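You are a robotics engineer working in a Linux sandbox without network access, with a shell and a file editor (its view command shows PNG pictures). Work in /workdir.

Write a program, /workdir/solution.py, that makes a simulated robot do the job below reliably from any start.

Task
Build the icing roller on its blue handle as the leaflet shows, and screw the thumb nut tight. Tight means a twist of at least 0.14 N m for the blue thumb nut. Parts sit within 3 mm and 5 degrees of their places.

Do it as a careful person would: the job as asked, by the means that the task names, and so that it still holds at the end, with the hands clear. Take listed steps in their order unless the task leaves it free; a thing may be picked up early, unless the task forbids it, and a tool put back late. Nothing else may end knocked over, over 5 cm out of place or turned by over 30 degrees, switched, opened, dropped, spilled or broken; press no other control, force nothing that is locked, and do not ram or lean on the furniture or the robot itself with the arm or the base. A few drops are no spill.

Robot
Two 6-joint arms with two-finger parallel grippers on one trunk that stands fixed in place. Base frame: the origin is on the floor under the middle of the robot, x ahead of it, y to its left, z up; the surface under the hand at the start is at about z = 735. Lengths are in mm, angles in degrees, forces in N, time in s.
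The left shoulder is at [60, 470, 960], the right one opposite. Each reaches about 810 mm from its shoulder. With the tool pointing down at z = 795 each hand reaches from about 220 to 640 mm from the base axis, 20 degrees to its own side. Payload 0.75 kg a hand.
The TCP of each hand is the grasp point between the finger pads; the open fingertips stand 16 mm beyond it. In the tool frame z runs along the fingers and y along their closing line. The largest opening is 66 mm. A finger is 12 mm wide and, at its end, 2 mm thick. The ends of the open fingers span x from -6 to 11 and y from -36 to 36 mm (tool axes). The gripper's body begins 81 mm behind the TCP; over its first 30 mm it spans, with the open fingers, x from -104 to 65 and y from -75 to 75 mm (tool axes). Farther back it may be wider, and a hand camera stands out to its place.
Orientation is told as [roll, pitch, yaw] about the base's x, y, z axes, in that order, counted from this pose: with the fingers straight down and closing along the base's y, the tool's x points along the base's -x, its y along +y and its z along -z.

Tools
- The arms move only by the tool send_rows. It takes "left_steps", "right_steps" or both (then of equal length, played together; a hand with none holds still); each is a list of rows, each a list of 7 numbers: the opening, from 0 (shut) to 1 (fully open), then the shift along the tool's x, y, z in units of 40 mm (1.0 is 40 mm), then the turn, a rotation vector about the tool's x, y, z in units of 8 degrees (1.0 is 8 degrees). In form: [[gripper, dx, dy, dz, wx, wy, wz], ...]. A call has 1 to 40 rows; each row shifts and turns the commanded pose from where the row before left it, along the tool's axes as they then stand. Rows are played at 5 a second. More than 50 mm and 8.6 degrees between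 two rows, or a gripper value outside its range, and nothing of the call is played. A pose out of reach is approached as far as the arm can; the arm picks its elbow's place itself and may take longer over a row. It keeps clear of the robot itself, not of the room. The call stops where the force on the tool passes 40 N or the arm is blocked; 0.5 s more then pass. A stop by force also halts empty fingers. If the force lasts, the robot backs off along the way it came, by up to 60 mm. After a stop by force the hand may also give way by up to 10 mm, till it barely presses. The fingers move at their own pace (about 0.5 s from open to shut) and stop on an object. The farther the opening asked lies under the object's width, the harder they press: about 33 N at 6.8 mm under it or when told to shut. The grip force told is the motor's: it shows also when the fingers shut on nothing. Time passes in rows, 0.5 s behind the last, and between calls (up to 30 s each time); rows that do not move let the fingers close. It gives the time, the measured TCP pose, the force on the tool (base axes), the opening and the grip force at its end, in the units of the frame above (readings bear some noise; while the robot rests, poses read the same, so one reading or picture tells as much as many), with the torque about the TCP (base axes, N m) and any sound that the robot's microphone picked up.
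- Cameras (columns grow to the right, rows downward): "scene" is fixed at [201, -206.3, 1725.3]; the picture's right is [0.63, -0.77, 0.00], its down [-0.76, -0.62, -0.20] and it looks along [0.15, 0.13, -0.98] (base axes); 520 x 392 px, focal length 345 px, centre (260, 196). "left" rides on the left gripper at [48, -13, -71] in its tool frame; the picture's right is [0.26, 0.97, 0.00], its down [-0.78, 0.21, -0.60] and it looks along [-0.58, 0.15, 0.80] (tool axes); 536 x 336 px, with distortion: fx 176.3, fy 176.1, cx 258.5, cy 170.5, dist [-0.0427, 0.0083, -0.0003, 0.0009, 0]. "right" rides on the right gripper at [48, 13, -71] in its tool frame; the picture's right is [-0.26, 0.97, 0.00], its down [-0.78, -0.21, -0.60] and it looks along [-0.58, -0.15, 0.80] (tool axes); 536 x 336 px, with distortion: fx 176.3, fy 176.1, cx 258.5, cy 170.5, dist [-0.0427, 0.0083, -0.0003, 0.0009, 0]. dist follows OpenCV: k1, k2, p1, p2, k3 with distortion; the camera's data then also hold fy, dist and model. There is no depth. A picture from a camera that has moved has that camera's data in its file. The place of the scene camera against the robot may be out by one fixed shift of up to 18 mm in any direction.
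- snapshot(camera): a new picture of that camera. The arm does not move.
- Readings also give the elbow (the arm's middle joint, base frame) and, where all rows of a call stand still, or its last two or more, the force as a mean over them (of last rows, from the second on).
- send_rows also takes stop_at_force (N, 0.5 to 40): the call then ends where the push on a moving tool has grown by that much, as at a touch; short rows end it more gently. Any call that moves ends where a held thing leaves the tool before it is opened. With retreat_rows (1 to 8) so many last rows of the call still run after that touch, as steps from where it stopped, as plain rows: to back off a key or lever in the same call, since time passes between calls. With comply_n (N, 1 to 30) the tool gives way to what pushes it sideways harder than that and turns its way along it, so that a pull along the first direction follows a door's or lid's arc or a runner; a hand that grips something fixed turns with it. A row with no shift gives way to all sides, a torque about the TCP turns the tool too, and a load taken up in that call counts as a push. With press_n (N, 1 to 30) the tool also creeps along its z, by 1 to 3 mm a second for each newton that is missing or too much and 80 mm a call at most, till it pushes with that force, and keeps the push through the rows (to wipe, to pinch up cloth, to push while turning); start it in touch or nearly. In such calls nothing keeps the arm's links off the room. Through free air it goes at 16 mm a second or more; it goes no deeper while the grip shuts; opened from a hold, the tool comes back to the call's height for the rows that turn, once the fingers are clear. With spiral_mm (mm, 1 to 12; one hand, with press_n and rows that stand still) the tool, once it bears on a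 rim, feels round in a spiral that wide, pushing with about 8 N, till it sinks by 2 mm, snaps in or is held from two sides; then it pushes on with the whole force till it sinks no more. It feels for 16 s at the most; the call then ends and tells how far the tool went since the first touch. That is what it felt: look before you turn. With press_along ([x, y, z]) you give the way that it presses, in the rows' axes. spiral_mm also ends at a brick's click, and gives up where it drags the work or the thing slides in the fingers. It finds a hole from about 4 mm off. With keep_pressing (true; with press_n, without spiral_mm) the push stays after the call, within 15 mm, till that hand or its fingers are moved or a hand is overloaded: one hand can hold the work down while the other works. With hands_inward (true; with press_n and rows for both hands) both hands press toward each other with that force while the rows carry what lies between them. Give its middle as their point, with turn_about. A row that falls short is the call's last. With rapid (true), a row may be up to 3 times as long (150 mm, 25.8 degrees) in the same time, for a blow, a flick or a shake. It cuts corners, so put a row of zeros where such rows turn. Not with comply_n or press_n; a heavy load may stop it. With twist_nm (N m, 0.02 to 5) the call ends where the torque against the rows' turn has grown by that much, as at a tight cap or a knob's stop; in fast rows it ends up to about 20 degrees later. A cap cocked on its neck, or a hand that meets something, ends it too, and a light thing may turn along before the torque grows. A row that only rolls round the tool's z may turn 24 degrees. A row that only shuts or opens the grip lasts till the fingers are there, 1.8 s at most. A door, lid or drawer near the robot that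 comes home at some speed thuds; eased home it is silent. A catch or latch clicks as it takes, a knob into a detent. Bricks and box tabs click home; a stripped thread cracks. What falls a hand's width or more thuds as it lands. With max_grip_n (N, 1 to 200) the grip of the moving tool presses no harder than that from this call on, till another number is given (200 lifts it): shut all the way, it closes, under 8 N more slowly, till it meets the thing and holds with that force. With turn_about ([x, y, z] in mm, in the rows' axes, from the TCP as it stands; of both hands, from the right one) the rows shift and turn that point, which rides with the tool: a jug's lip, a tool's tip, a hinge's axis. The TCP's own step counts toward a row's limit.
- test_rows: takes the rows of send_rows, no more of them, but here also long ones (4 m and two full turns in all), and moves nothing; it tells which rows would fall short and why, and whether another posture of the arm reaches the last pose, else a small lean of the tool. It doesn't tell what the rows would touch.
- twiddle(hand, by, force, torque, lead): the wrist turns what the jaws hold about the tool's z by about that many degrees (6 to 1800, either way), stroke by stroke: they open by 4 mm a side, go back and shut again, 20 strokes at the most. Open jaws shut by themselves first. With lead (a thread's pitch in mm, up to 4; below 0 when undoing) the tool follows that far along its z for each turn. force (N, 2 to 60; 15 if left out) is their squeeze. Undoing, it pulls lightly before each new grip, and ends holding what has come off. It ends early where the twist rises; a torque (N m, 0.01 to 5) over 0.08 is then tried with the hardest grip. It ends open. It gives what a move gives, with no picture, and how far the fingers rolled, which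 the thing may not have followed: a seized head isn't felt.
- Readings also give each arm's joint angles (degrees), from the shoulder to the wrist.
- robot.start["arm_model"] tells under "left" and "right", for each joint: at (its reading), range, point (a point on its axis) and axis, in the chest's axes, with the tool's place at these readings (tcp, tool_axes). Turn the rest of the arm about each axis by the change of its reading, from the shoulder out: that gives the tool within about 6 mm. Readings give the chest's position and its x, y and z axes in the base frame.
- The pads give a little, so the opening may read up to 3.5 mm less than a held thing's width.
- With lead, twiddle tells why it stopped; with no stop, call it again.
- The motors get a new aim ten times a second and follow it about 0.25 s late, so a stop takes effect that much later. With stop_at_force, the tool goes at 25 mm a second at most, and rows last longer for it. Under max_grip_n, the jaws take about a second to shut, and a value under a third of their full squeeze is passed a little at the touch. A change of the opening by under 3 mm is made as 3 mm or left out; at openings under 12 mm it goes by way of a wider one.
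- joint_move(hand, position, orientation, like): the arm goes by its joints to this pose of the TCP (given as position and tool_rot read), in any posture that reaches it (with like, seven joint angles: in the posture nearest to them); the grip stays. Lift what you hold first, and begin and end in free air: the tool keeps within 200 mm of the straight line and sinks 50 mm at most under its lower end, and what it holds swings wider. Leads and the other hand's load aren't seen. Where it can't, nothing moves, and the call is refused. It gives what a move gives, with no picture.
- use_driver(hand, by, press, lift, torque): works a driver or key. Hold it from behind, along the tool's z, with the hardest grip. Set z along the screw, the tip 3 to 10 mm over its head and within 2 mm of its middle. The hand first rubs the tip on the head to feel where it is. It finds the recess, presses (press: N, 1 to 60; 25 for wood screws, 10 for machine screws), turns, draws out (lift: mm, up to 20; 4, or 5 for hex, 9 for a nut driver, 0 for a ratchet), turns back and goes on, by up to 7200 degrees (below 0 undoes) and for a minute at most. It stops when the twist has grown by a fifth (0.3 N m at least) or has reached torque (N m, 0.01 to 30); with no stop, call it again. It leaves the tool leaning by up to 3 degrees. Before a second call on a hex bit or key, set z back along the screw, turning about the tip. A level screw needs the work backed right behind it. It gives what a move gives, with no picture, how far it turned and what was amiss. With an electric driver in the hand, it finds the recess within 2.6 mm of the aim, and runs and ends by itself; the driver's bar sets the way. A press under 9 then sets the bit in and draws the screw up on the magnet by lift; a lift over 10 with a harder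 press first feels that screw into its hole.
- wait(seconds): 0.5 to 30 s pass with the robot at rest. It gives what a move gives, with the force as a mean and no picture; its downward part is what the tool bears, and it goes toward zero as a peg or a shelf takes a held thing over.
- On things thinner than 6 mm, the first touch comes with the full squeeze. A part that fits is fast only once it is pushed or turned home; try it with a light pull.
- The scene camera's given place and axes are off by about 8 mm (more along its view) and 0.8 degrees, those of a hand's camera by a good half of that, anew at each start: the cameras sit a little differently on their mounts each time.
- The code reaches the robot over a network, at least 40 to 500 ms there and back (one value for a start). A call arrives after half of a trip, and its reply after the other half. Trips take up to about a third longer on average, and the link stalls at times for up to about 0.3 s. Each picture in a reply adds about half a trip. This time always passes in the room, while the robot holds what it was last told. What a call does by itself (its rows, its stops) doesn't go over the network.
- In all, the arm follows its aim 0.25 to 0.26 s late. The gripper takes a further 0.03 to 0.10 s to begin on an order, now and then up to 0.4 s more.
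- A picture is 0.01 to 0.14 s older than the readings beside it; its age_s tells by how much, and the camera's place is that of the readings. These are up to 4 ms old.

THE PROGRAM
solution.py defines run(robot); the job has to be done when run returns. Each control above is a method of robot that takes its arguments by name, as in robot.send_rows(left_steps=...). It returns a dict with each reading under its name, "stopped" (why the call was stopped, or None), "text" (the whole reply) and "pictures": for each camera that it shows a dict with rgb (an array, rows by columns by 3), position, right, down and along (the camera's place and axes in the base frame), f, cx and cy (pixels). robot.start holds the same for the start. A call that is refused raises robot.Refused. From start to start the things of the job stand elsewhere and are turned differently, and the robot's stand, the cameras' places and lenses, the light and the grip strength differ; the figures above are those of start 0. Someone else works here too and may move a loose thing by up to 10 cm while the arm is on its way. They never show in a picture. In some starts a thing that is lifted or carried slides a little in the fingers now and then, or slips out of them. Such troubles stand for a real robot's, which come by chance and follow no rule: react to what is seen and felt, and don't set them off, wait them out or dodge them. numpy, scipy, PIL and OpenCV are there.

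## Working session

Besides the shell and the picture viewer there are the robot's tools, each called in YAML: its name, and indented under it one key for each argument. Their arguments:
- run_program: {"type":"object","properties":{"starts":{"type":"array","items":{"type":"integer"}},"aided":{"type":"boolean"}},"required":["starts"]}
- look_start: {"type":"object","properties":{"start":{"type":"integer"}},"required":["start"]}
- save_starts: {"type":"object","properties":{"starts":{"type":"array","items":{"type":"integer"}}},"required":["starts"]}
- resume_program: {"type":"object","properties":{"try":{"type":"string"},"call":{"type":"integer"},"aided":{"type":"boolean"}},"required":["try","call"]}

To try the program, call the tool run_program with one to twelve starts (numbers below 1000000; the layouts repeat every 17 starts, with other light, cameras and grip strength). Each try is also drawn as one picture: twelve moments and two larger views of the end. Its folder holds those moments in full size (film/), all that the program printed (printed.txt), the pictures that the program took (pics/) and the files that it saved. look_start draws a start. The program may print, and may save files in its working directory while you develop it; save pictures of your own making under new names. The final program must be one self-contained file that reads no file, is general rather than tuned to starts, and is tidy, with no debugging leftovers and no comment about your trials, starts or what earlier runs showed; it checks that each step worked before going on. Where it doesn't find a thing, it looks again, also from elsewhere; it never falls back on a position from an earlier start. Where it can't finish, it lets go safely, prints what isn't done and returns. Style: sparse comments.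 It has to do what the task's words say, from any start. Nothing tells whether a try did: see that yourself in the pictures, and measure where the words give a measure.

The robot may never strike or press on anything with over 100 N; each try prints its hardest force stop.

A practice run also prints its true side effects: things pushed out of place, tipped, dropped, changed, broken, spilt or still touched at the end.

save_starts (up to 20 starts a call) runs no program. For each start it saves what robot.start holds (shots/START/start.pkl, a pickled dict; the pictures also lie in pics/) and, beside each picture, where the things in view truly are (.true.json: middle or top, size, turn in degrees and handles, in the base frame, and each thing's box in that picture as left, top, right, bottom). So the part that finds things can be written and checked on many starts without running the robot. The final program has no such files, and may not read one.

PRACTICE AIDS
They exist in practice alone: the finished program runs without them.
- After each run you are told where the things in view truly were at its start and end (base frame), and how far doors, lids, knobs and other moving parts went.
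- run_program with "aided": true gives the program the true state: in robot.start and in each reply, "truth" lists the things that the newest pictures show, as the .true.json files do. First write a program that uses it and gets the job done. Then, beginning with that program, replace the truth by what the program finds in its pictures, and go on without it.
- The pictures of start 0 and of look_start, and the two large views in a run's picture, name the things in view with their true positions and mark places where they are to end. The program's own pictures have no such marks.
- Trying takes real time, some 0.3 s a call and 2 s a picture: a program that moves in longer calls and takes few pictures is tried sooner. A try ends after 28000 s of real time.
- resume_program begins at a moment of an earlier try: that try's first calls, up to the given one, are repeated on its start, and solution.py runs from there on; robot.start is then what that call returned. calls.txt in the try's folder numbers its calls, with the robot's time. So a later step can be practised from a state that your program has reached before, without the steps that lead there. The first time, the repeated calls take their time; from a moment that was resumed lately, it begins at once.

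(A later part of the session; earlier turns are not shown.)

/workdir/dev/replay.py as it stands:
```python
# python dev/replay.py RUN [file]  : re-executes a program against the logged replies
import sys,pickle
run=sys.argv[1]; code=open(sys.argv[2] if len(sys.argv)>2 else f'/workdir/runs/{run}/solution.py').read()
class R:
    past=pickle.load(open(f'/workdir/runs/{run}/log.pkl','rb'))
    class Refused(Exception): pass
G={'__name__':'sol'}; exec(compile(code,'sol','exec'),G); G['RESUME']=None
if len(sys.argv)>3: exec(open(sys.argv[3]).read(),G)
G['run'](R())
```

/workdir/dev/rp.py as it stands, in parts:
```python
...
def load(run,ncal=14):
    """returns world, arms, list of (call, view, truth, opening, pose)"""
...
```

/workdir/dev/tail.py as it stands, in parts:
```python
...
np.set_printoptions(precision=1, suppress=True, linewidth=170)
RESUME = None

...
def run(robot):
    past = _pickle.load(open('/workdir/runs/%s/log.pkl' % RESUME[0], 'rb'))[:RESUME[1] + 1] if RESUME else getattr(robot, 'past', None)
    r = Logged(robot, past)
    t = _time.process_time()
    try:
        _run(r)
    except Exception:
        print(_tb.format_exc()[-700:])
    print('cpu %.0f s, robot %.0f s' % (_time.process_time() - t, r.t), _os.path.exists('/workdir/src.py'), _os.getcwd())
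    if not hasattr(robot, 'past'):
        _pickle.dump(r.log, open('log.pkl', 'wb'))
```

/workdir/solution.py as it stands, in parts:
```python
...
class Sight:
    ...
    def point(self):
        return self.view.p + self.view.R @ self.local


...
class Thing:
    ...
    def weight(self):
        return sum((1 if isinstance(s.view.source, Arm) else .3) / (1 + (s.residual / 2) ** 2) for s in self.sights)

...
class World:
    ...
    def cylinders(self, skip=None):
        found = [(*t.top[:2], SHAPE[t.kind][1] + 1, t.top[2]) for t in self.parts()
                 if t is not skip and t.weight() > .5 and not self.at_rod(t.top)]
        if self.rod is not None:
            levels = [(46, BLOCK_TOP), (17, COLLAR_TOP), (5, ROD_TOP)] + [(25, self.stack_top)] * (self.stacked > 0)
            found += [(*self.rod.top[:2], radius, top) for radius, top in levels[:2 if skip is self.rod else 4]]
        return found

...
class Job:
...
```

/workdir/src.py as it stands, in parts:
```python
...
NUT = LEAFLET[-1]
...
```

run_program:
  starts: [0,6,8]
  aided: true

```text
start 0: the program crashed; ended at 0 s after 0 calls; force stops 0; side effects: none; picture: runs/010_start0/film.png
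truly, at the start (base frame, mm): white guide ring middle [562.0, -77.0, 743.0], turned -29.0 degrees; pink pearl ring middle [332.0, -242.0, 743.0], turned -49.0 degrees; black spacer middle [340.0, -383.0, 743.0], turned 58.0 degrees; teal zigzag ring middle [439.0, -303.0, 743.0], turned 49.0 degrees; black spacer middle [570.0, 122.0, 743.0], turned -139.0 degrees; purple wave ring middle [376.0, 8.0, 743.0], turned -108.0 degrees; white guide ring middle [468.0, 41.0, 743.0], turned 110.0 degrees; blue thumb nut middle [347.0, -127.0, 743.0], turned -16.0 degrees; nozzle cover middle [370.0, 207.0, 751.0], turned -90.0 degrees; roller handle middle [440.0, -150.0, 842.0], turned -90.0 degrees; nozzle cover middle [435.0, 207.0, 751.0], turned -90.0 degrees; orange ribbed ring middle [520.0, -270.0, 743.0], turned -90.0 degrees; nozzle cover middle [500.0, 207.0, 751.0], turned -90.0 degrees; teal screw ring middle [350.0, 273.0, 743.0], turned -90.0 degrees; yellow screw ring middle [420.0, 273.0, 743.0], turned -90.0 degrees; piping nozzle middle [370.0, 340.0, 752.0], turned -90.0 degrees
truly, at the end (base frame, mm): white guide ring middle [562.0, -77.0, 743.0], turned -29.0 degrees; pink pearl ring middle [332.0, -242.0, 743.0], turned -49.0 degrees; black spacer middle [340.0, -383.0, 743.0], turned 58.0 degrees; teal zigzag ring middle [439.0, -303.0, 743.0], turned 49.0 degrees; black spacer middle [570.0, 122.0, 743.0], turned -139.0 degrees; purple wave ring middle [376.0, 8.0, 743.0], turned -108.0 degrees; white guide ring middle [468.0, 41.0, 743.0], turned 110.0 degrees; blue thumb nut middle [347.0, -127.0, 743.0], turned -16.0 degrees; nozzle cover middle [370.0, 207.0, 751.0], turned -90.0 degrees; roller handle middle [440.0, -150.0, 842.0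], turned -90.0 degrees; nozzle cover middle [435.0, 207.0, 751.0], turned -90.0 degrees; orange ribbed ring middle [520.0, -270.0, 743.0], turned -90.0 degrees; nozzle cover middle [500.0, 207.0, 751.0], turned -90.0 degrees; teal screw ring middle [350.0, 273.0, 743.0], turned -90.0 degrees; yellow screw ring middle [420.0, 273.0, 743.0], turned -90.0 degrees; piping nozzle middle [370.0, 340.0, 752.0], turned -90.0 degrees
Traceback (most recent call last):
  File "solution.py", line 1212, in run
    r = Logged(robot, past)
  File "solution.py", line 1161, in __init__
    self.start = past[0][2] if past else robot.start
                 ~~~~^^^
TypeError: 'function' object is not subscriptable

start 6: the program crashed; ended at 0 s after 0 calls; force stops 0; side effects: none; picture: runs/010_start6/film.png
truly, at the start (base frame, mm): white guide ring middle [351.0, -277.0, 743.0], turned -167.0 degrees; pink pearl ring middle [502.0, 29.0, 743.0], turned -127.0 degrees; black spacer middle [272.0, 90.0, 743.0], turned -119.0 degrees; teal zigzag ring middle [291.0, -391.0, 743.0], turned 30.0 degrees; black spacer middle [293.0, -57.0, 743.0], turned 2.0 degrees; purple wave ring middle [275.0, -253.0, 743.0], turned -3.0 degrees; white guide ring middle [485.0, -76.0, 743.0], turned 145.0 degrees; blue thumb nut middle [390.0, -348.0, 743.0], turned -131.0 degrees; nozzle cover middle [320.0, 207.0, 751.0], turned -90.0 degrees; nozzle cover middle [385.0, 207.0, 751.0], turned -90.0 degrees; roller handle middle [390.0, -150.0, 842.0], turned -90.0 degrees; nozzle cover middle [450.0, 207.0, 751.0], turned -90.0 degrees; orange ribbed ring middle [470.0, -270.0, 743.0], turned -90.0 degrees; yellow screw ring middle [370.0, 273.0, 743.0], turned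 -90.0 degrees; teal screw ring middle [300.0, 273.0, 743.0], turned -90.0 degrees; pink screw ring middle [440.0, 273.0, 743.0], turned -90.0 degrees
truly, at the end (base frame, mm): white guide ring middle [351.0, -277.0, 743.0], turned -167.0 degrees; pink pearl ring middle [502.0, 29.0, 743.0], turned -127.0 degrees; black spacer middle [272.0, 90.0, 743.0], turned -119.0 degrees; teal zigzag ring middle [291.0, -391.0, 743.0], turned 30.0 degrees; black spacer middle [293.0, -57.0, 743.0], turned 2.0 degrees; purple wave ring middle [275.0, -253.0, 743.0], turned -3.0 degrees; white guide ring middle [485.0, -76.0, 743.0], turned 145.0 degrees; blue thumb nut middle [390.0, -348.0, 743.0], turned -131.0 degrees; nozzle cover middle [320.0, 207.0, 751.0], turned -90.0 degrees; nozzle cover middle [385.0, 207.0, 751.0], turned -90.0 degrees; roller handle middle [390.0, -150.0, 842.0], turned -90.0 degrees; nozzle cover middle [450.0, 207.0, 751.0], turned -90.0 degrees; orange ribbed ring middle [470.0, -270.0, 743.0], turned -90.0 degrees; yellow screw ring middle [370.0, 273.0, 743.0], turned -90.0 degrees; teal screw ring middle [300.0, 273.0, 743.0], turned -90.0 degrees; pink screw ring middle [440.0, 273.0, 743.0], turned -90.0 degrees
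Traceback (most recent call last):
  File "solution.py", line 1212, in run
    r = Logged(robot, past)
  File "solution.py", line 1161, in __init__
    self.start = past[0][2] if past else robot.start
                 ~~~~^^^
TypeError: 'function' object is not subscriptable

start 8: the program crashed; ended at 0 s after 0 calls; force stops 0; side effects: none; picture: runs/010_start8/film.png
truly, at the start (base frame, mm): white guide ring middle [271.0, 107.0, 743.0], turned -21.0 degrees; pink pearl ring middle [211.0, 227.0, 743.0], turned -37.0 degrees; black spacer middle [547.0, 50.0, 743.0], turned -149.0 degrees; teal zigzag ring middle [484.0, -37.0, 743.0], turned 42.0 degrees; black spacer middle [296.0, 408.0, 743.0], turned 148.0 degrees; purple wave ring middle [465.0, 82.0, 743.0], turned -146.0 degrees; white guide ring middle [297.0, 278.0, 743.0], turned -81.0 degrees; blue thumb nut middle [432.0, 324.0, 743.0], turned -137.0 degrees; nozzle cover middle [207.0, 500.0, 751.0], turned -45.0 degrees; roller handle middle [417.0, 205.0, 842.0], turned -45.0 degrees
truly, at the end (base frame, mm): white guide ring middle [271.0, 107.0, 743.0], turned -21.0 degrees; pink pearl ring middle [211.0, 227.0, 743.0], turned -37.0 degrees; black spacer middle [547.0, 50.0, 743.0], turned -149.0 degrees; teal zigzag ring middle [484.0, -37.0, 743.0], turned 42.0 degrees; black spacer middle [296.0, 408.0, 743.0], turned 148.0 degrees; purple wave ring middle [465.0, 82.0, 743.0], turned -146.0 degrees; white guide ring middle [297.0, 278.0, 743.0], turned -81.0 degrees; blue thumb nut middle [432.0, 324.0, 743.0], turned -137.0 degrees; nozzle cover middle [207.0, 500.0, 751.0], turned -45.0 degrees; roller handle middle [417.0, 205.0, 842.0], turned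 -45.0 degrees
Traceback (most recent call last):
  File "solution.py", line 1212, in run
    r = Logged(robot, past)
  File "solution.py", line 1161, in __init__
    self.start = past[0][2] if past else robot.start
                 ~~~~^^^
TypeError: 'function' object is not subscriptable
```

```bash
cd /workdir; sed -i "s/getattr(robot, 'past', None)/vars(type(robot)).get('past')/; s/if not hasattr(robot, 'past'):/if 'past' not in vars(type(robot)):/" dev/tail.py; cat src.py dev/exp2.py dev/tail.py > solution.py; rm -rf runs/010*
```

```text
(no output)
```

run_program:
  starts: [8]
  aided: true

```text
start 8: the program ran to its end; ended at 444 s after 292 calls; force stops 1, the hardest at 40 N; side effects: none; picture: runs/011_start8/film.png
truly, at the start (base frame, mm): white guide ring middle [271.0, 107.0, 743.0], turned -21.0 degrees; pink pearl ring middle [211.0, 227.0, 743.0], turned -37.0 degrees; black spacer middle [547.0, 50.0, 743.0], turned -149.0 degrees; teal zigzag ring middle [484.0, -37.0, 743.0], turned 42.0 degrees; black spacer middle [296.0, 408.0, 743.0], turned 148.0 degrees; purple wave ring middle [465.0, 82.0, 743.0], turned -146.0 degrees; white guide ring middle [297.0, 278.0, 743.0], turned -81.0 degrees; blue thumb nut middle [432.0, 324.0, 743.0], turned -137.0 degrees; nozzle cover middle [207.0, 500.0, 751.0], turned -45.0 degrees; roller handle middle [417.0, 205.0, 842.0], turned -45.0 degrees
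truly, at the end (base frame, mm): white guide ring middle [417.0, 205.0, 923.0], turned -1.0 degrees; pink pearl ring middle [418.0, 205.0, 844.0], turned 103.0 degrees; black spacer middle [418.0, 205.0, 860.0], turned -149.0 degrees; teal zigzag ring middle [418.0, 205.0, 876.0], turned 52.0 degrees; black spacer middle [418.0, 205.0, 892.0], turned 128.0 degrees; purple wave ring middle [417.0, 205.0, 907.0], turned -136.0 degrees; white guide ring middle [418.0, 205.0, 828.0], turned -71.0 degrees; blue thumb nut middle [432.0, 324.0, 743.0], turned -137.0 degrees; roller handle middle [417.0, 205.0, 842.0], turned -45.0 degrees; orange ribbed ring middle [559.0, 177.0, 743.0], turned -45.0 degrees; nozzle cover middle [207.0, 500.0, 751.0], turned -45.0 degrees
.7] True held [ 1.1  0.  12.7] lean -0.1 op 48.8
  66 t 126 line_up (0, 0) held [ 1.1  0.1 12.7] lean -0.1 op 48.8 [-0.1 -0.5  5.7] true off [ 0. -1.  6.]
  79 t 144 on_stack white True
  87 t 158 pick pink left [212.8 226.6] True held [-0.2  0.6 14.6] lean -7.8 op 40.9
  94 t 169 line_up (0, 0) held [ 0.4  0.4 14. ] lean -9.1 op 40.9 [-0.3  0.9  4.4] true off [0. 1. 5.]
 107 t 189 on_stack pink True
 117 t 204 pick black left [546.7  48.5] True held [ 2.5  0.2 14. ] lean -16.7 op 23.9
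 123 t 211 line_up (0, 0) held [ 2.6  0.3 14. ] lean -16.9 op 23.9 [-0.5  0.5  5.1] true off [-1.  1.  5.]
 136 t 230 on_stack black True
  [call 144 send_rows] stopped in row 3 (left hand): the force on the tool passed its limit at 40 N (the readings are from after the stop); the commanded pose is now the measured one
 149 t 248 pick teal left [483.2 -38.3] True held [ 0.2  0.4 13.8] lean -19.6 op 42.8
 158 t 259 line_up (0, 0) held [ 0.2  0.5 13.6] lean -21.2 op 42.8 [0.1 0.6 5. ] true off [-2.  1.  5.]
 171 t 278 on_stack teal True
 179 t 291 pick black left [296.9 407. ] True held [ 1.6 -0.  10.6] lean 0.0 op 24.7
 188 t 302 line_up (0, 0) held [ 1.5  0.2 10.9] lean 0.0 op 24.7 [ 0.5 -0.   6.2] true off [0. 0. 7.]
 201 t 321 on_stack black True
 211 t 336 pick purple left [464.6  81. ] True held [ 2.7  0.1 13.2] lean -0.1 op 42.5
 220 t 347 line_up (0, 0) held [ 2.7  0.2 13.3] lean 0.0 op 42.5 [-0.7  0.9  4.1] true off [-2.  1.  4.]
 232 t 362 on_stack purple True
 239 t 375 pick white left [270.6 105.9] True held [ 0.7 -0.2 11.2] lean -0.1 op 48.1
 248 t 386 line_up (0, 0) held [ 0.3  0.1 11.9] lean 1.0 op 48.1 [-1.   0.7  6.4] true off [-1.  0.  7.]
 259 t 400 on_stack white True
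 262 t 405 search blue
 265 t 409 search blue
 268 t 413 search blue
 271 t 416 search blue
 274 t 420 search blue
 277 t 424 search blue
 280 t 428 search blue
 283 t 432 search blue
 286 t 436 search blue
 289 t 440 search blue
 292 t 444 search blue
Traceback (most recent call last):
  File "solution.py", line 1215, in run
    _run(r)
    ~~~~^^^
  File "solution.py", line 1121, in run
    job.build()
    ~~~~~~~~~^^
  File "solution.py", line 1115, in build
    self.mount(kind)
    ~~~~~~~~~~^^^^^^
  File "solution.py", line 1098, in mount
    self.fetch(kind)
    ~~~~~~~~~~^^^^^^
  File "solution.py", line 972, in fetch
    raise Failed('the %s part could not be picked up' % kind)
<run_path>.Failed: the blue part could not be picked up

cpu 74 s, robot 444 s True /workdir/runs/011_start8
```

```bash
cd /workdir; head -3 runs/011_start8/printed.txt | cut -c1-420; cat > /tmp/patch.py <<'E'
_pp=Job.plan_pick
def pp(self,part,kind):
    r=_pp(self,part,kind)
    if kind=='blue':
        print('PLAN',part.top,part.weight(),r and r[0],[(np.round(c,0)) for c in self.world.cylinders(part)]); raise SystemExit
    return r
Job.plan_pick=pp
E
export OMP_NUM_THREADS=1; python dev/replay.py 011_start8 runs/011_start8/solution.py /tmp/patch.py | tail -n 1; python - <<'E'
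import pickle,numpy as np
L=pickle.load(open('/workdir/runs/011_start8/log.pkl','rb'))
for i in range(137,150):
    n,k,r=L[i]; print(i,n,len(k.get('left_steps',[])),r.get('left_position'),r.get('left_ft_force'),r.get('left_joint angles'),r.get('left_opening'))
E
```

```text
  45 t  96 find_rod left [418.4 203.8 819.5] res [0.8 0.2 0.7 0.6] parts [('whi', np.float64(11.8)), ('whi', np.float64(11.9)), ('bla', np.float64(6.5)), ('bla', np.float64(3.6)), ('pur', np.float64(10.0)), ('pin', np.float64(8.3)), ('blu', np.float64(8.3)), ('tea', np.float64(10.5)), ('ora', np.float64(9.6)), ('whi', np.float64(0.5)), ('whi', np.float64(0.2))]
  57 t 115 pick white left [298.6 276.7] True held [ 1.1  0.  12.7] lean -0.1 op 48.8
  66 t 126 line_up (0, 0) held [ 1.1  0.1 12.7] lean -0.1 op 48.8 [-0.1 -0.5  5.7] true off [ 0. -1.  6.]
PLAN [432.9 322.  752. ] 15.49192901703483 None [array([559., 175.,  22., 751.]), array([432., 305.,  26., 751.]), array([417., 204.,  46., 785.]), array([417., 204.,  17., 820.]), array([417., 204.,   5., 944.]), array([417., 204.,  25., 932.])]
137 send_rows 14 [483.1, -34.6, 818.8] [-3.4, 2.2, -0.7] [49.7, 62.0, 0.0, 36.0, 1.0, 61.9, 3.0] 65.9
138 snapshot 0 None None None None
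139 send_rows 8 [484.0, -29.1, 752.2] [20.0, -22.8, -1.0] [49.4, 67.3, 0.0, 38.3, 0.9, 55.0, 3.0] 65.9
140 send_rows 3 [483.8, -31.2, 754.9] [-3.7, 5.2, -0.2] [49.6, 67.2, 0.0, 37.8, 1.0, 55.4, 3.3] 65.9
141 send_rows 3 [481.7, -33.0, 754.9] [-2.4, 4.6, -0.2] [49.8, 67.2, 0.0, 37.8, 0.9, 55.4, 3.3] 65.9
142 send_rows 3 [484.1, -32.7, 754.2] [7.1, -9.0, -3.3] [49.6, 68.0, 0.0, 36.5, 1.0, 56.1, 3.0] 65.9
143 send_rows 3 [483.5, -32.0, 752.2] [0.0, 0.2, -2.5] [49.6, 67.9, 0.0, 36.9, 1.0, 55.7, 3.1] 65.9
144 send_rows 3 [483.4, -31.0, 752.8] [-10.6, 14.1, 0.0] [49.6, 67.6, 0.0, 37.5, 0.8, 55.5, 3.1] 65.9
145 snapshot 0 None None None None
146 send_rows 1 [482.8, -31.0, 753.1] [-11.8, 12.5, 0.7] [49.6, 67.6, 0.0, 37.4, 1.0, 55.8, 3.1] 42.8
147 snapshot 0 None None None None
148 send_rows 8 [486.7, -36.6, 835.8] [-0.2, -0.3, -0.2] [49.6, 61.0, 0.0, 35.0, 1.0, 62.7, 3.1] 42.8
149 joint_move 0 [486.4, -36.3, 836.9] [-13.8, 17.3, -4.2] [49.6, 61.0, 0.0, 34.7, 1.0, 63.1, 3.1] 42.8
```

```bash
cd /workdir; cat > /tmp/patch.py <<'E'
_pp=Job.plan_pick
_pic=Job.picture
def pic(self,arm):
    v=_pic(self,arm); v.call=len(self.robot.log)-1; return v
Job.picture=pic
def pp(self,part,kind):
    if kind=='blue':
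        for t in self.world.things: print('T',t.kind,t.top,t.gone,'%.1f'%t.weight(),[(getattr(s.view,'call',0),round(float(s.residual),1),round(float(getattr(s,'miss',0)),2),round(float(s.point[2]))) for s in t.sights] if t.weight()<3 else '')
        raise SystemExit
    return _pp(self,part,kind)
Job.plan_pick=pp
E
export OMP_NUM_THREADS=1; python dev/replay.py 011_start8 runs/011_start8/solution.py /tmp/patch.py | grep '^T'
```

```text
T white [270.6 105.9 751. ] True 18.7 
T white [297.6 276.6 751. ] True 12.6 
T black [546.6  48.6 751. ] True 9.4 
T black [296.8 406.9 751. ] True 4.7 
T rose [464.6  80.9 751. ] True 11.5 
T rose [211.9 226.5 751. ] True 10.0 
T blue [432.9 322.  752. ] False 15.5 
T teal [483.  -38.4 751. ] True 11.9 
T orange [558.5 175.  751. ] False 16.8 
T black [452.7 210.7 751. ] True 0.4 [(7, 2.6, 0.13, 671)]
T blue [463.7 215.8 752. ] True 0.7 [(9, 1.3, 0.24, 736)]
T white [432.1 304.9 751. ] False 0.5 [(21, 1.9, 0.08, 726)]
T white [767.5 123.4 751. ] False 0.2 [(21, 3.5, 0.26, 786)]
T black [457.2 206.8 751. ] True 0.8 [(27, 1.0, 0.27, 771)]
T collar [417.4 203.7 819.5] False 3.7 
T rose [421.8 203.2 751. ] False 1.4 [(171, 0.4, 0.3, 753), (232, 2.1, 0.24, 765)]
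T white [427.  201.5 751. ] False 0.6 [(201, 1.6, 0.26, 762)]
```

```bash
cd /workdir; cat >> dev/exp2.py <<'E'
_fetch=Job.fetch
def _f(self,kind):
    if kind==NUT:
        for t in self.world.things:
            if t.weight()<.7: t.gone=True
    return _fetch(self,kind)
Job.fetch=_f
E
cat src.py dev/exp2.py dev/tail.py | sed "s/^RESUME = None/RESUME = ('011_start8', 259)/" > solution.py; sed -n '258,262p' runs/011_start8/calls.txt | cut -c1-100
```

```text
258 400.3 s send_rows
259 400.3 s snapshot
260 402.0 s snapshot
261 405.1 s send_rows
262 405.2 s snapshot
```

resume_program:
  try: "011_start8"
  call: 259
  aided: true

```text
start 8: the program ran to its end; ended at 701 s after 208 calls; force stops 1, the hardest at 40 N; side effects: none; picture: runs/012_start8/film.png
truly, at the start (base frame, mm): white guide ring middle [271.0, 107.0, 743.0], turned -21.0 degrees; pink pearl ring middle [211.0, 227.0, 743.0], turned -37.0 degrees; black spacer middle [547.0, 50.0, 743.0], turned -149.0 degrees; teal zigzag ring middle [484.0, -37.0, 743.0], turned 42.0 degrees; black spacer middle [296.0, 408.0, 743.0], turned 148.0 degrees; purple wave ring middle [465.0, 82.0, 743.0], turned -146.0 degrees; white guide ring middle [297.0, 278.0, 743.0], turned -81.0 degrees; blue thumb nut middle [432.0, 324.0, 743.0], turned -137.0 degrees; nozzle cover middle [207.0, 500.0, 751.0], turned -45.0 degrees; roller handle middle [417.0, 205.0, 842.0], turned -45.0 degrees
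truly, at the end (base frame, mm): white guide ring middle [418.0, 205.0, 923.0], turned -5.0 degrees; pink pearl ring middle [418.0, 205.0, 844.0], turned 98.0 degrees; teal zigzag ring middle [418.0, 205.0, 876.0], turned 48.0 degrees; white guide ring middle [418.0, 205.0, 828.0], turned -76.0 degrees; blue thumb nut middle [417.0, 205.0, 942.0], turned 3.0 degrees; roller handle middle [417.0, 205.0, 842.0], turned -45.0 degrees; orange ribbed ring middle [559.0, 177.0, 743.0], turned -45.0 degrees; roller leaflet middle [663.0, 303.0, 868.0], turned -45.0 degrees; nozzle cover middle [161.0, 454.0, 751.0], turned -45.0 degrees; nozzle cover middle [207.0, 500.0, 751.0], turned -45.0 degrees
 0.45 op 28.1 [('blue', [416.0, 205.0, 942.0], 0, 0.0), ('roll', [417.0, 205.0, 842.0], 0, -48.0)] stops so far: 1, the hardest at 40 N
+2      z 956.2 q6 103.4/73.0 tq 0.33 op 27.5 [('blue', [416.0, 205.0, 942.0], 0, 0.0), ('roll', [417.0, 205.0, 842.0], 0, -47.0)] stops so far: 1, the hardest at 40 N
+2      z 956.3 q6 105.7/73.0 tq 0.19 op 27.4 [('blue', [415.0, 205.0, 942.0], 1, 1.0), ('roll', [416.0, 205.0, 842.0], 1, -47.0)] stops so far: 1, the hardest at 40 N
+2      z 956.3 q6 107.1/73.0 tq 0.37 op 27.2 [('blue', [415.0, 205.0, 942.0], 1, 1.0), ('roll', [416.0, 205.0, 842.0], 1, -47.0)] stops so far: 1, the hardest at 40 N
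+2      z 956.4 q6 111.2/73.0 tq -0.18 op 25.2 [('blue', [413.0, 204.0, 942.0], 1, 3.0), ('roll', [415.0, 205.0, 842.0], 1, -45.0)] stops so far: 1, the hardest at 40 N
+2      z 956.5 q6 112.8/73.0 tq -0.06 op 24.8 [('blue', [413.0, 205.0, 942.0], 2, 3.0), ('roll', [415.0, 205.0, 843.0], 2, -45.0)] stops so far: 1, the hardest at 40 N
+2      z 956.4 q6 114.9/73.0 tq 0.04 op 24.5 [('blue', [412.0, 205.0, 942.0], 2, 3.0), ('roll', [415.0, 205.0, 843.0], 2, -45.0)] stops so far: 1, the hardest at 40 N
+2      z 956.6 q6 116.4/73.0 tq 0.04 op 24.1 [('blue', [412.0, 205.0, 942.0], 2, 3.0), ('roll', [415.0, 205.0, 843.0], 2, -45.0)] stops so far: 1, the hardest at 40 N
+2      z 956.7 q6 118.2/73.0 tq 0.12 op 23.8 [('blue', [412.0, 205.0, 942.0], 2, 3.0), ('roll', [415.0, 205.0, 843.0], 2, -45.0)] stops so far: 1, the hardest at 40 N
+2      z 956.7 q6 120.1/73.0 tq 0.17 op 23.6 [('blue', [412.0, 205.0, 942.0], 2, 3.0), ('roll', [415.0, 205.0, 843.0], 2, -45.0)] stops so far: 1, the hardest at 40 N
+2      z 956.5 q6 122.0/73.0 tq 0.2 op 23.2 [('blue', [412.0, 205.0, 942.0], 2, 3.0), ('roll', [415.0, 205.0, 843.0], 2, -45.0)] stops so far: 1, the hardest at 40 N
open    z 956.4 q6 122.9/73.0 tq -0.01 op 46.3 [('blue', [417.0, 205.0, 942.0], 0, 3.0), ('roll', [417.0, 205.0, 842.0], 0, -45.0)] stops so far: 1, the hardest at 40 N
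Traceback (most recent call last):
  File "solution.py", line 1222, in run
    _run(r)
    ~~~~^^^
  File "solution.py", line 1121, in run
    job.build()
    ~~~~~~~~~^^
  File "solution.py", line 1115, in build
    self.mount(kind)
    ~~~~~~~~~~^^^^^^
  File "solution.py", line 1099, in mount
    self.start_nut() if kind == NUT else self.thread()
    ~~~~~~~~~~~~~~^^
  File "solution.py", line 1148, in _nut
    raise Failed('end')
<run_path>.Failed: end

cpu 44 s, robot 701 s True /workdir/runs/012_start8
```

```bash
cd /workdir; tail -n +23 runs/012_start8/printed.txt | sed -e 's/stops so far: 1, the hardest at 40 N//' -e 's/\.0\b//g' -e "s/[][()',]//g" | cut -c1-210 | head -75
```

```text
 259 t 400 on_stack white True
 268 t 442 pick blue left 432.9 322.1 True held  2.  -0.  13.9 lean -0.4 op 29.5
 274 t 452 line_up 0 0 held  1.7  0.  14.  lean -2.5 op 29.5 -0.1  0.5  5.6 true off 0. 0. 6.
pre     z 972.1 q6 -140.6/-140.3 tq 0.03 op 29.5 blue 417 205 958 2 3 roll 417 205 842 0 -45 
d0      z 967 q6 -140.6/-140.3 tq 0.02 op 29.5 blue 418 204 953 2 3 roll 417 205 842 0 -45 
d2.5    z 963.6 q6 -140.6/-140.3 tq -0.01 op 29.5 blue 417 205 950 0 3 roll 417 205 842 0 -45 
d4      z 963.6 q6 -140.7/-140.3 tq -0.02 op 29.5 blue 417 205 950 0 3 roll 417 205 842 0 -45 
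s0    z 963.7 q6 -101/-100.3 tq 0.05 op 29.5 blue 417 205 949 0 -38 roll 417 205 842 0 -48 
s0.3    z 963.8 q6 18.8/19.7 tq 0.1 op 29.3 blue 417 208 949 1 -160 roll 417 206 842 1 -46 
s0.6    z 964 q6 139.1/139.7 tq 0.03 op 29.2 blue 419 206 949 1 77 roll 418 205 842 1 -46 
seen  -0.5   0.3 948.5 0.7472527472527473
regrip  z 962 q6 -140/-139.7 tq -0.01 op 29.7 blue 417 205 949 0 77 roll 417 205 842 0 -46 
s1    z 962.2 q6 -100.7/-99.7 tq 0.07 op 29.9 blue 418 205 948 0 38 roll 417 205 842 0 -47 
s1.3    z 962.6 q6 19.6/20.3 tq 0.04 op 29.7 blue 417 205 949 0 -84 roll 417 205 843 0 -48 
s1.6    z 962.6 q6 139.4/140.3 tq 0.08 op 29.7 blue 418 204 948 1 155 roll 417 204 843 0 -47 
seen  -0.1   0.2 947.8 0.7142857142857143
regrip  z 961 q6 -140.1/-139.6 tq 0 op 29.9 blue 417 205 948 0 156 roll 417 205 842 0 -46 
s2    z 961.1 q6 -100.7/-99.6 tq 0.1 op 29.9 blue 418 205 947 1 117 roll 418 205 842 0 -47 
s2.3    z 961 q6 19.5/20.4 tq 0.1 op 29.9 blue 418 203 947 1 -4 roll 418 204 842 1 -46 
s2.6    z 961.2 q6 139.8/140.4 tq 0.07 op 29.9 blue 416 203 947 1 -124 roll 417 204 842 1 -46 
seen   0.2  -0.2 947.5 0.7582417582417582
regrip  z 959.8 q6 -139.3/-139.4 tq 0 op 29 blue 417 205 947 0 -124 roll 417 205 842 0 -46 
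s3    z 959.8 q6 -99.8/-99.4 tq 0.08 op 28.8 blue 418 205 947 0 -162 roll 418 205 842 0 -47 
s3.3    z 959.9 q6 19.8/20.6 tq 0.07 op 28.6 blue 417 203 947 1 80 roll 417 204 843 1 -47 
s3.6    z 960.4 q6 139.7/140.6 tq 0.06 op 28.6 blue 417 204 946 1 -38 roll 417 204 843 0 -47 
seen   0.2  -0.2 946.6 0.7802197802197802
regrip  z 959.1 q6 -140.3/-139.8 tq 0.03 op 29 blue 417 205 946 0 -38 roll 417 205 842 0 -46 
s4    z 959.2 q6 -100.6/-99.8 tq 0.1 op 29 blue 418 205 946 0 -78 roll 418 205 842 0 -47 
s4.3    z 959.3 q6 19.1/20.2 tq 0.06 op 28.8 blue 418 203 945 1 160 roll 418 204 843 1 -46 
s4.6    z 959.5 q6 139.4/140.2 tq 0.08 op 28.6 blue 417 203 945 1 38 roll 417 204 843 1 -46 
seen  -0.    0.2 945.2 0.7472527472527473
regrip  z 958.6 q6 -140.3/-139.9 tq 0.01 op 29.5 blue 416 205 945 0 39 roll 417 205 842 0 -46 
s5    z 958.5 q6 -101/-99.9 tq 0.03 op 29.5 blue 418 205 945 0 0 roll 417 205 842 0 -47 
s5.3    z 958.3 q6 19.3/20.1 tq 0.07 op 29.5 blue 417 204 944 0 -122 roll 417 205 842 0 -47 
s5.6    z 958.7 q6 139.2/140.1 tq 0.08 op 29.3 blue 417 204 944 1 116 roll 417 204 842 1 -47 
seen   0.4  -0.7 945.1 0.8131868131868132
regrip  z 958.2 q6 -140/-139.6 tq 0.03 op 29.9 blue 418 205 944 0 116 roll 417 205 842 0 -46 
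s6    z 958.3 q6 -100.7/-99.6 tq 0.07 op 29.9 blue 419 205 944 1 77 roll 418 205 842 1 -47 
s6.3    z 958.4 q6 19.7/20.4 tq 0.07 op 29.9 blue 418 201 943 1 -44 roll 417 203 842 1 -45 
s6.6    z 958.6 q6 139.5/140.4 tq 0.11 op 29.9 blue 417 203 943 1 -164 roll 417 204 843 1 -46 
seen   0.2  -0.6 943.8 0.7582417582417582
regrip  z 956.4 q6 -139.8/-139.3 tq 0 op 29.3 blue 417 205 943 0 -164 roll 417 205 842 0 -45 
s7    z 956.4 q6 -100.3/-99.3 tq 0.06 op 29.2 blue 419 205 943 1 158 roll 418 205 842 0 -47 
s7.3    z 956.2 q6 20.1/20.7 tq 0.11 op 29 blue 417 202 943 1 40 roll 417 204 843 1 -46 
s7.5    z 956.2 q6 73/73 tq -0.05 op 29.2 blue 417 204 942 0 4 roll 417 205 842 0 -44  | stopped in row 5 left hand: the torque grew by the amount asked; the commanded pose is now the measured one
rest    z 956.2 q6 72.9/73 tq -0.03 op 29.2 blue 417 204 942 0 4 roll 417 205 842 0 -44 
rest    z 956.2 q6 72.9/73 tq -0.05 op 29.2 blue 417 204 942 0 4 roll 417 205 842 0 -44 
rest    z 956.2 q6 72.9/73 tq -0.05 op 29.2 blue 418 204 942 0 4 roll 417 205 842 0 -44 
+2      z 956.1 q6 74.2/73 tq 0.06 op 29.2 blue 417 204 942 0 2 roll 417 205 842 0 -46 
+2      z 956 q6 76/73 tq 0.1 op 29.2 blue 417 204 942 0 1 roll 417 205 842 0 -47 
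+2      z 955.9 q6 76.8/73 tq 0.44 op 29.2 blue 418 205 942 0 0 roll 417 205 842 0 -48 
+2      z 955.9 q6 78.7/73 tq 0.57 op 29.3 blue 417 205 942 0 0 roll 417 205 842 0 -48 
+2      z 955.9 q6 80.6/73 tq 0.55 op 29.3 blue 417 205 942 0 0 roll 417 205 842 0 -48 
+2      z 956.2 q6 83/73 tq 0.47 op 29.3 blue 417 205 942 0 0 roll 417 205 842 0 -48 
+2      z 956 q6 85.7/73 tq 0.28 op 29.2 blue 417 205 942 0 0 roll 417 205 842 0 -48 
+2      z 956 q6 87.9/73 tq 0.14 op 29 blue 417 205 942 0 0 roll 417 205 842 0 -48 
+2      z 956 q6 90.2/73 tq 0.13 op 28.4 blue 417 205 942 0 0 roll 417 205 842 0 -48 
+2      z 956 q6 92.2/73 tq 0.17 op 28.3 blue 417 205 942 0 0 roll 417 205 842 0 -48 
+2      z 956.1 q6 93.6/73 tq 0.23 op 28.1 blue 417 205 942 0 0 roll 417 205 842 0 -48 
+2      z 956.1 q6 95/73 tq 0.44 op 28.1 blue 417 205 942 0 0 roll 417 205 842 0 -48 
+2      z 956 q6 97.6/73 tq 0.4 op 27.9 blue 417 205 942 0 0 roll 417 205 842 0 -48 
+2      z 956 q6 98.8/73 tq 0.5 op 27.7 blue 417 205 942 0 0 roll 417 205 842 0 -48 
+2      z 956.1 q6 101.1/73 tq 0.45 op 28.1 blue 416 205 942 0 0 roll 417 205 842 0 -48 
+2      z 956.2 q6 103.4/73 tq 0.33 op 27.5 blue 416 205 942 0 0 roll 417 205 842 0 -47 
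+2      z 956.3 q6 105.7/73 tq 0.19 op 27.4 blue 415 205 942 1 1 roll 416 205 842 1 -47 
+2      z 956.3 q6 107.1/73 tq 0.37 op 27.2 blue 415 205 942 1 1 roll 416 205 842 1 -47 
+2      z 956.4 q6 111.2/73 tq -0.18 op 25.2 blue 413 204 942 1 3 roll 415 205 842 1 -45 
+2      z 956.5 q6 112.8/73 tq -0.06 op 24.8 blue 413 205 942 2 3 roll 415 205 843 2 -45 
+2      z 956.4 q6 114.9/73 tq 0.04 op 24.5 blue 412 205 942 2 3 roll 415 205 843 2 -45 
+2      z 956.6 q6 116.4/73 tq 0.04 op 24.1 blue 412 205 942 2 3 roll 415 205 843 2 -45 
+2      z 956.7 q6 118.2/73 tq 0.12 op 23.8 blue 412 205 942 2 3 roll 415 205 843 2 -45 
+2      z 956.7 q6 120.1/73 tq 0.17 op 23.6 blue 412 205 942 2 3 roll 415 205 843 2 -45 
+2      z 956.5 q6 122/73 tq 0.2 op 23.2 blue 412 205 942 2 3 roll 415 205 843 2 -45 
open    z 956.4 q6 122.9/73 tq -0.01 op 46.3 blue 417 205 942 0 3 roll 417 205 842 0 -45 
Traceback most recent call last:
```

```bash
cd /workdir; python - <<'E'
import pickle,numpy as np
L=pickle.load(open('/workdir/runs/012_start8/log.pkl','rb'))
for i in (259,len(L)-1):
    print(i,[(x['name'],x['centre'],x['foot_top_z'],x['size']) for x in L[i][2]['truth'] if x['centre'][2]>800 and 'leaf' not in x['name']])
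n,k,r=L[-4]; print({a:b for a,b in r.items() if a not in('truth','pictures','text')}); print(L[-4][2]['text'][-300:])
print({l for e in L for l in e[2].get('text','').split('\n') if not l.startswith(('left','right','chest','t:','stops'))})
E
```

```text
259 [('white guide ring', [417.0, 205.0, 923.0], [915.0, 931.0], [50.0, 50.0, 16.0]), ('pink pearl ring', [418.0, 205.0, 844.0], [836.0, 852.0], [44.0, 42.0, 16.0]), ('black spacer', [418.0, 205.0, 860.0], [852.0, 868.0], [26.0, 25.0, 16.0]), ('teal zigzag ring', [418.0, 205.0, 876.0], [868.0, 884.0], [44.0, 42.0, 16.0]), ('black spacer', [418.0, 205.0, 892.0], [884.0, 900.0], [26.0, 25.0, 16.0]), ('purple wave ring', [417.0, 205.0, 907.0], [899.0, 915.0], [44.0, 42.0, 16.0]), ('white guide ring', [418.0, 205.0, 828.0], [820.0, 836.0], [50.0, 50.0, 16.0]), ('roller handle', [417.0, 205.0, 842.0], [740.0, 944.0], [30.0, 30.0, 204.0])]
467 [('white guide ring', [418.0, 205.0, 923.0], [915.0, 932.0], [50.0, 50.0, 16.0]), ('pink pearl ring', [418.0, 205.0, 844.0], [836.0, 852.0], [44.0, 42.0, 16.0]), ('black spacer', [418.0, 205.0, 860.0], [852.0, 868.0], [26.0, 25.0, 16.0]), ('teal zigzag ring', [418.0, 205.0, 876.0], [868.0, 884.0], [44.0, 42.0, 16.0]), ('black spacer', [418.0, 205.0, 892.0], [884.0, 900.0], [26.0, 25.0, 16.0]), ('purple wave ring', [418.0, 205.0, 907.0], [899.0, 916.0], [44.0, 42.0, 16.0]), ('white guide ring', [418.0, 205.0, 828.0], [820.0, 836.0], [50.0, 50.0, 16.0]), ('blue thumb nut', [417.0, 205.0, 942.0], [933.0, 950.0], [31.0, 29.0, 17.0]), ('roller handle', [417.0, 205.0, 842.0], [740.0, 944.0], [30.0, 30.0, 204.0])]
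{'stopped': None, 't': 699.1, 'left_position': [422.8, 209.9, 954.9], 'left_tool_rot': [-1.2, 0.9, -158.6], 'left_ft_force': [8.2, -1.9, 0.7], 'left_mean force': [8.05, -1.69, 0.01], 'left_wrist_torque': [0.24, 0.17, 0.2], 'left_opening': 23.2, 'left_grasp_force': 32.5, 'left_joint angles': [36.3, 19.5, 0.0, 83.7, -1.5, 77.3, -122.0], 'left_elbow': [186.0, 378.1, 1223.1], 'right_position': [300.5, -470.0, 1060.3], 'right_tool_rot': [-0.1, -0.3, 0.0], 'right_ft_force': [0.1, -0.4, 0.2], 'right_mean force': [-0.1, -0.04, 0.09], 'right_wrist_torque': [0.0, 0.0, -0.01], 'right_opening': 66.1, 'right_grasp_force': 0.0, 'right_joint angles': [0.0, -22.6, 0.0, 112.6, -0.1, 89.8, 0.0], 'right_elbow': [-0.0, -470.0, 1260.0], "left joints allow a turn about the tool's z of": [50.0, -290.0], 'chest position': [0.2, -0.1, 960.0], 'chest axes': [[1.0, 0.0, -0.0003], [0.0, 1.0, 0.0], [0.0003, 0.0, 1.0]], 'stops so far': '1, the hardest at 40 N'}
ht_joint angles: [0.0, -22.6, 0.0, 112.6, -0.1, 89.8, 0.0]
right_elbow: [-0.0, -470.0, 1260.0]
left joints allow a turn about the tool's z of: [50.0, -290.0]
chest position: [0.2, -0.1, 960.0]
chest axes: [[1.0, 0.0, -0.0003], [0.0, 1.0, 0.0], [0.0003, 0.0, 1.0]]
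stops so far: 1, the hardest at 40 N
{'stopped in row 3 (left hand): the force on the tool passed its limit at 40 N (the readings are from after the stop); the commanded pose is now the measured one', 'taken', 'stopped in row 5 (left hand): the torque grew by the amount asked; the commanded pose is now the measured one'}
```

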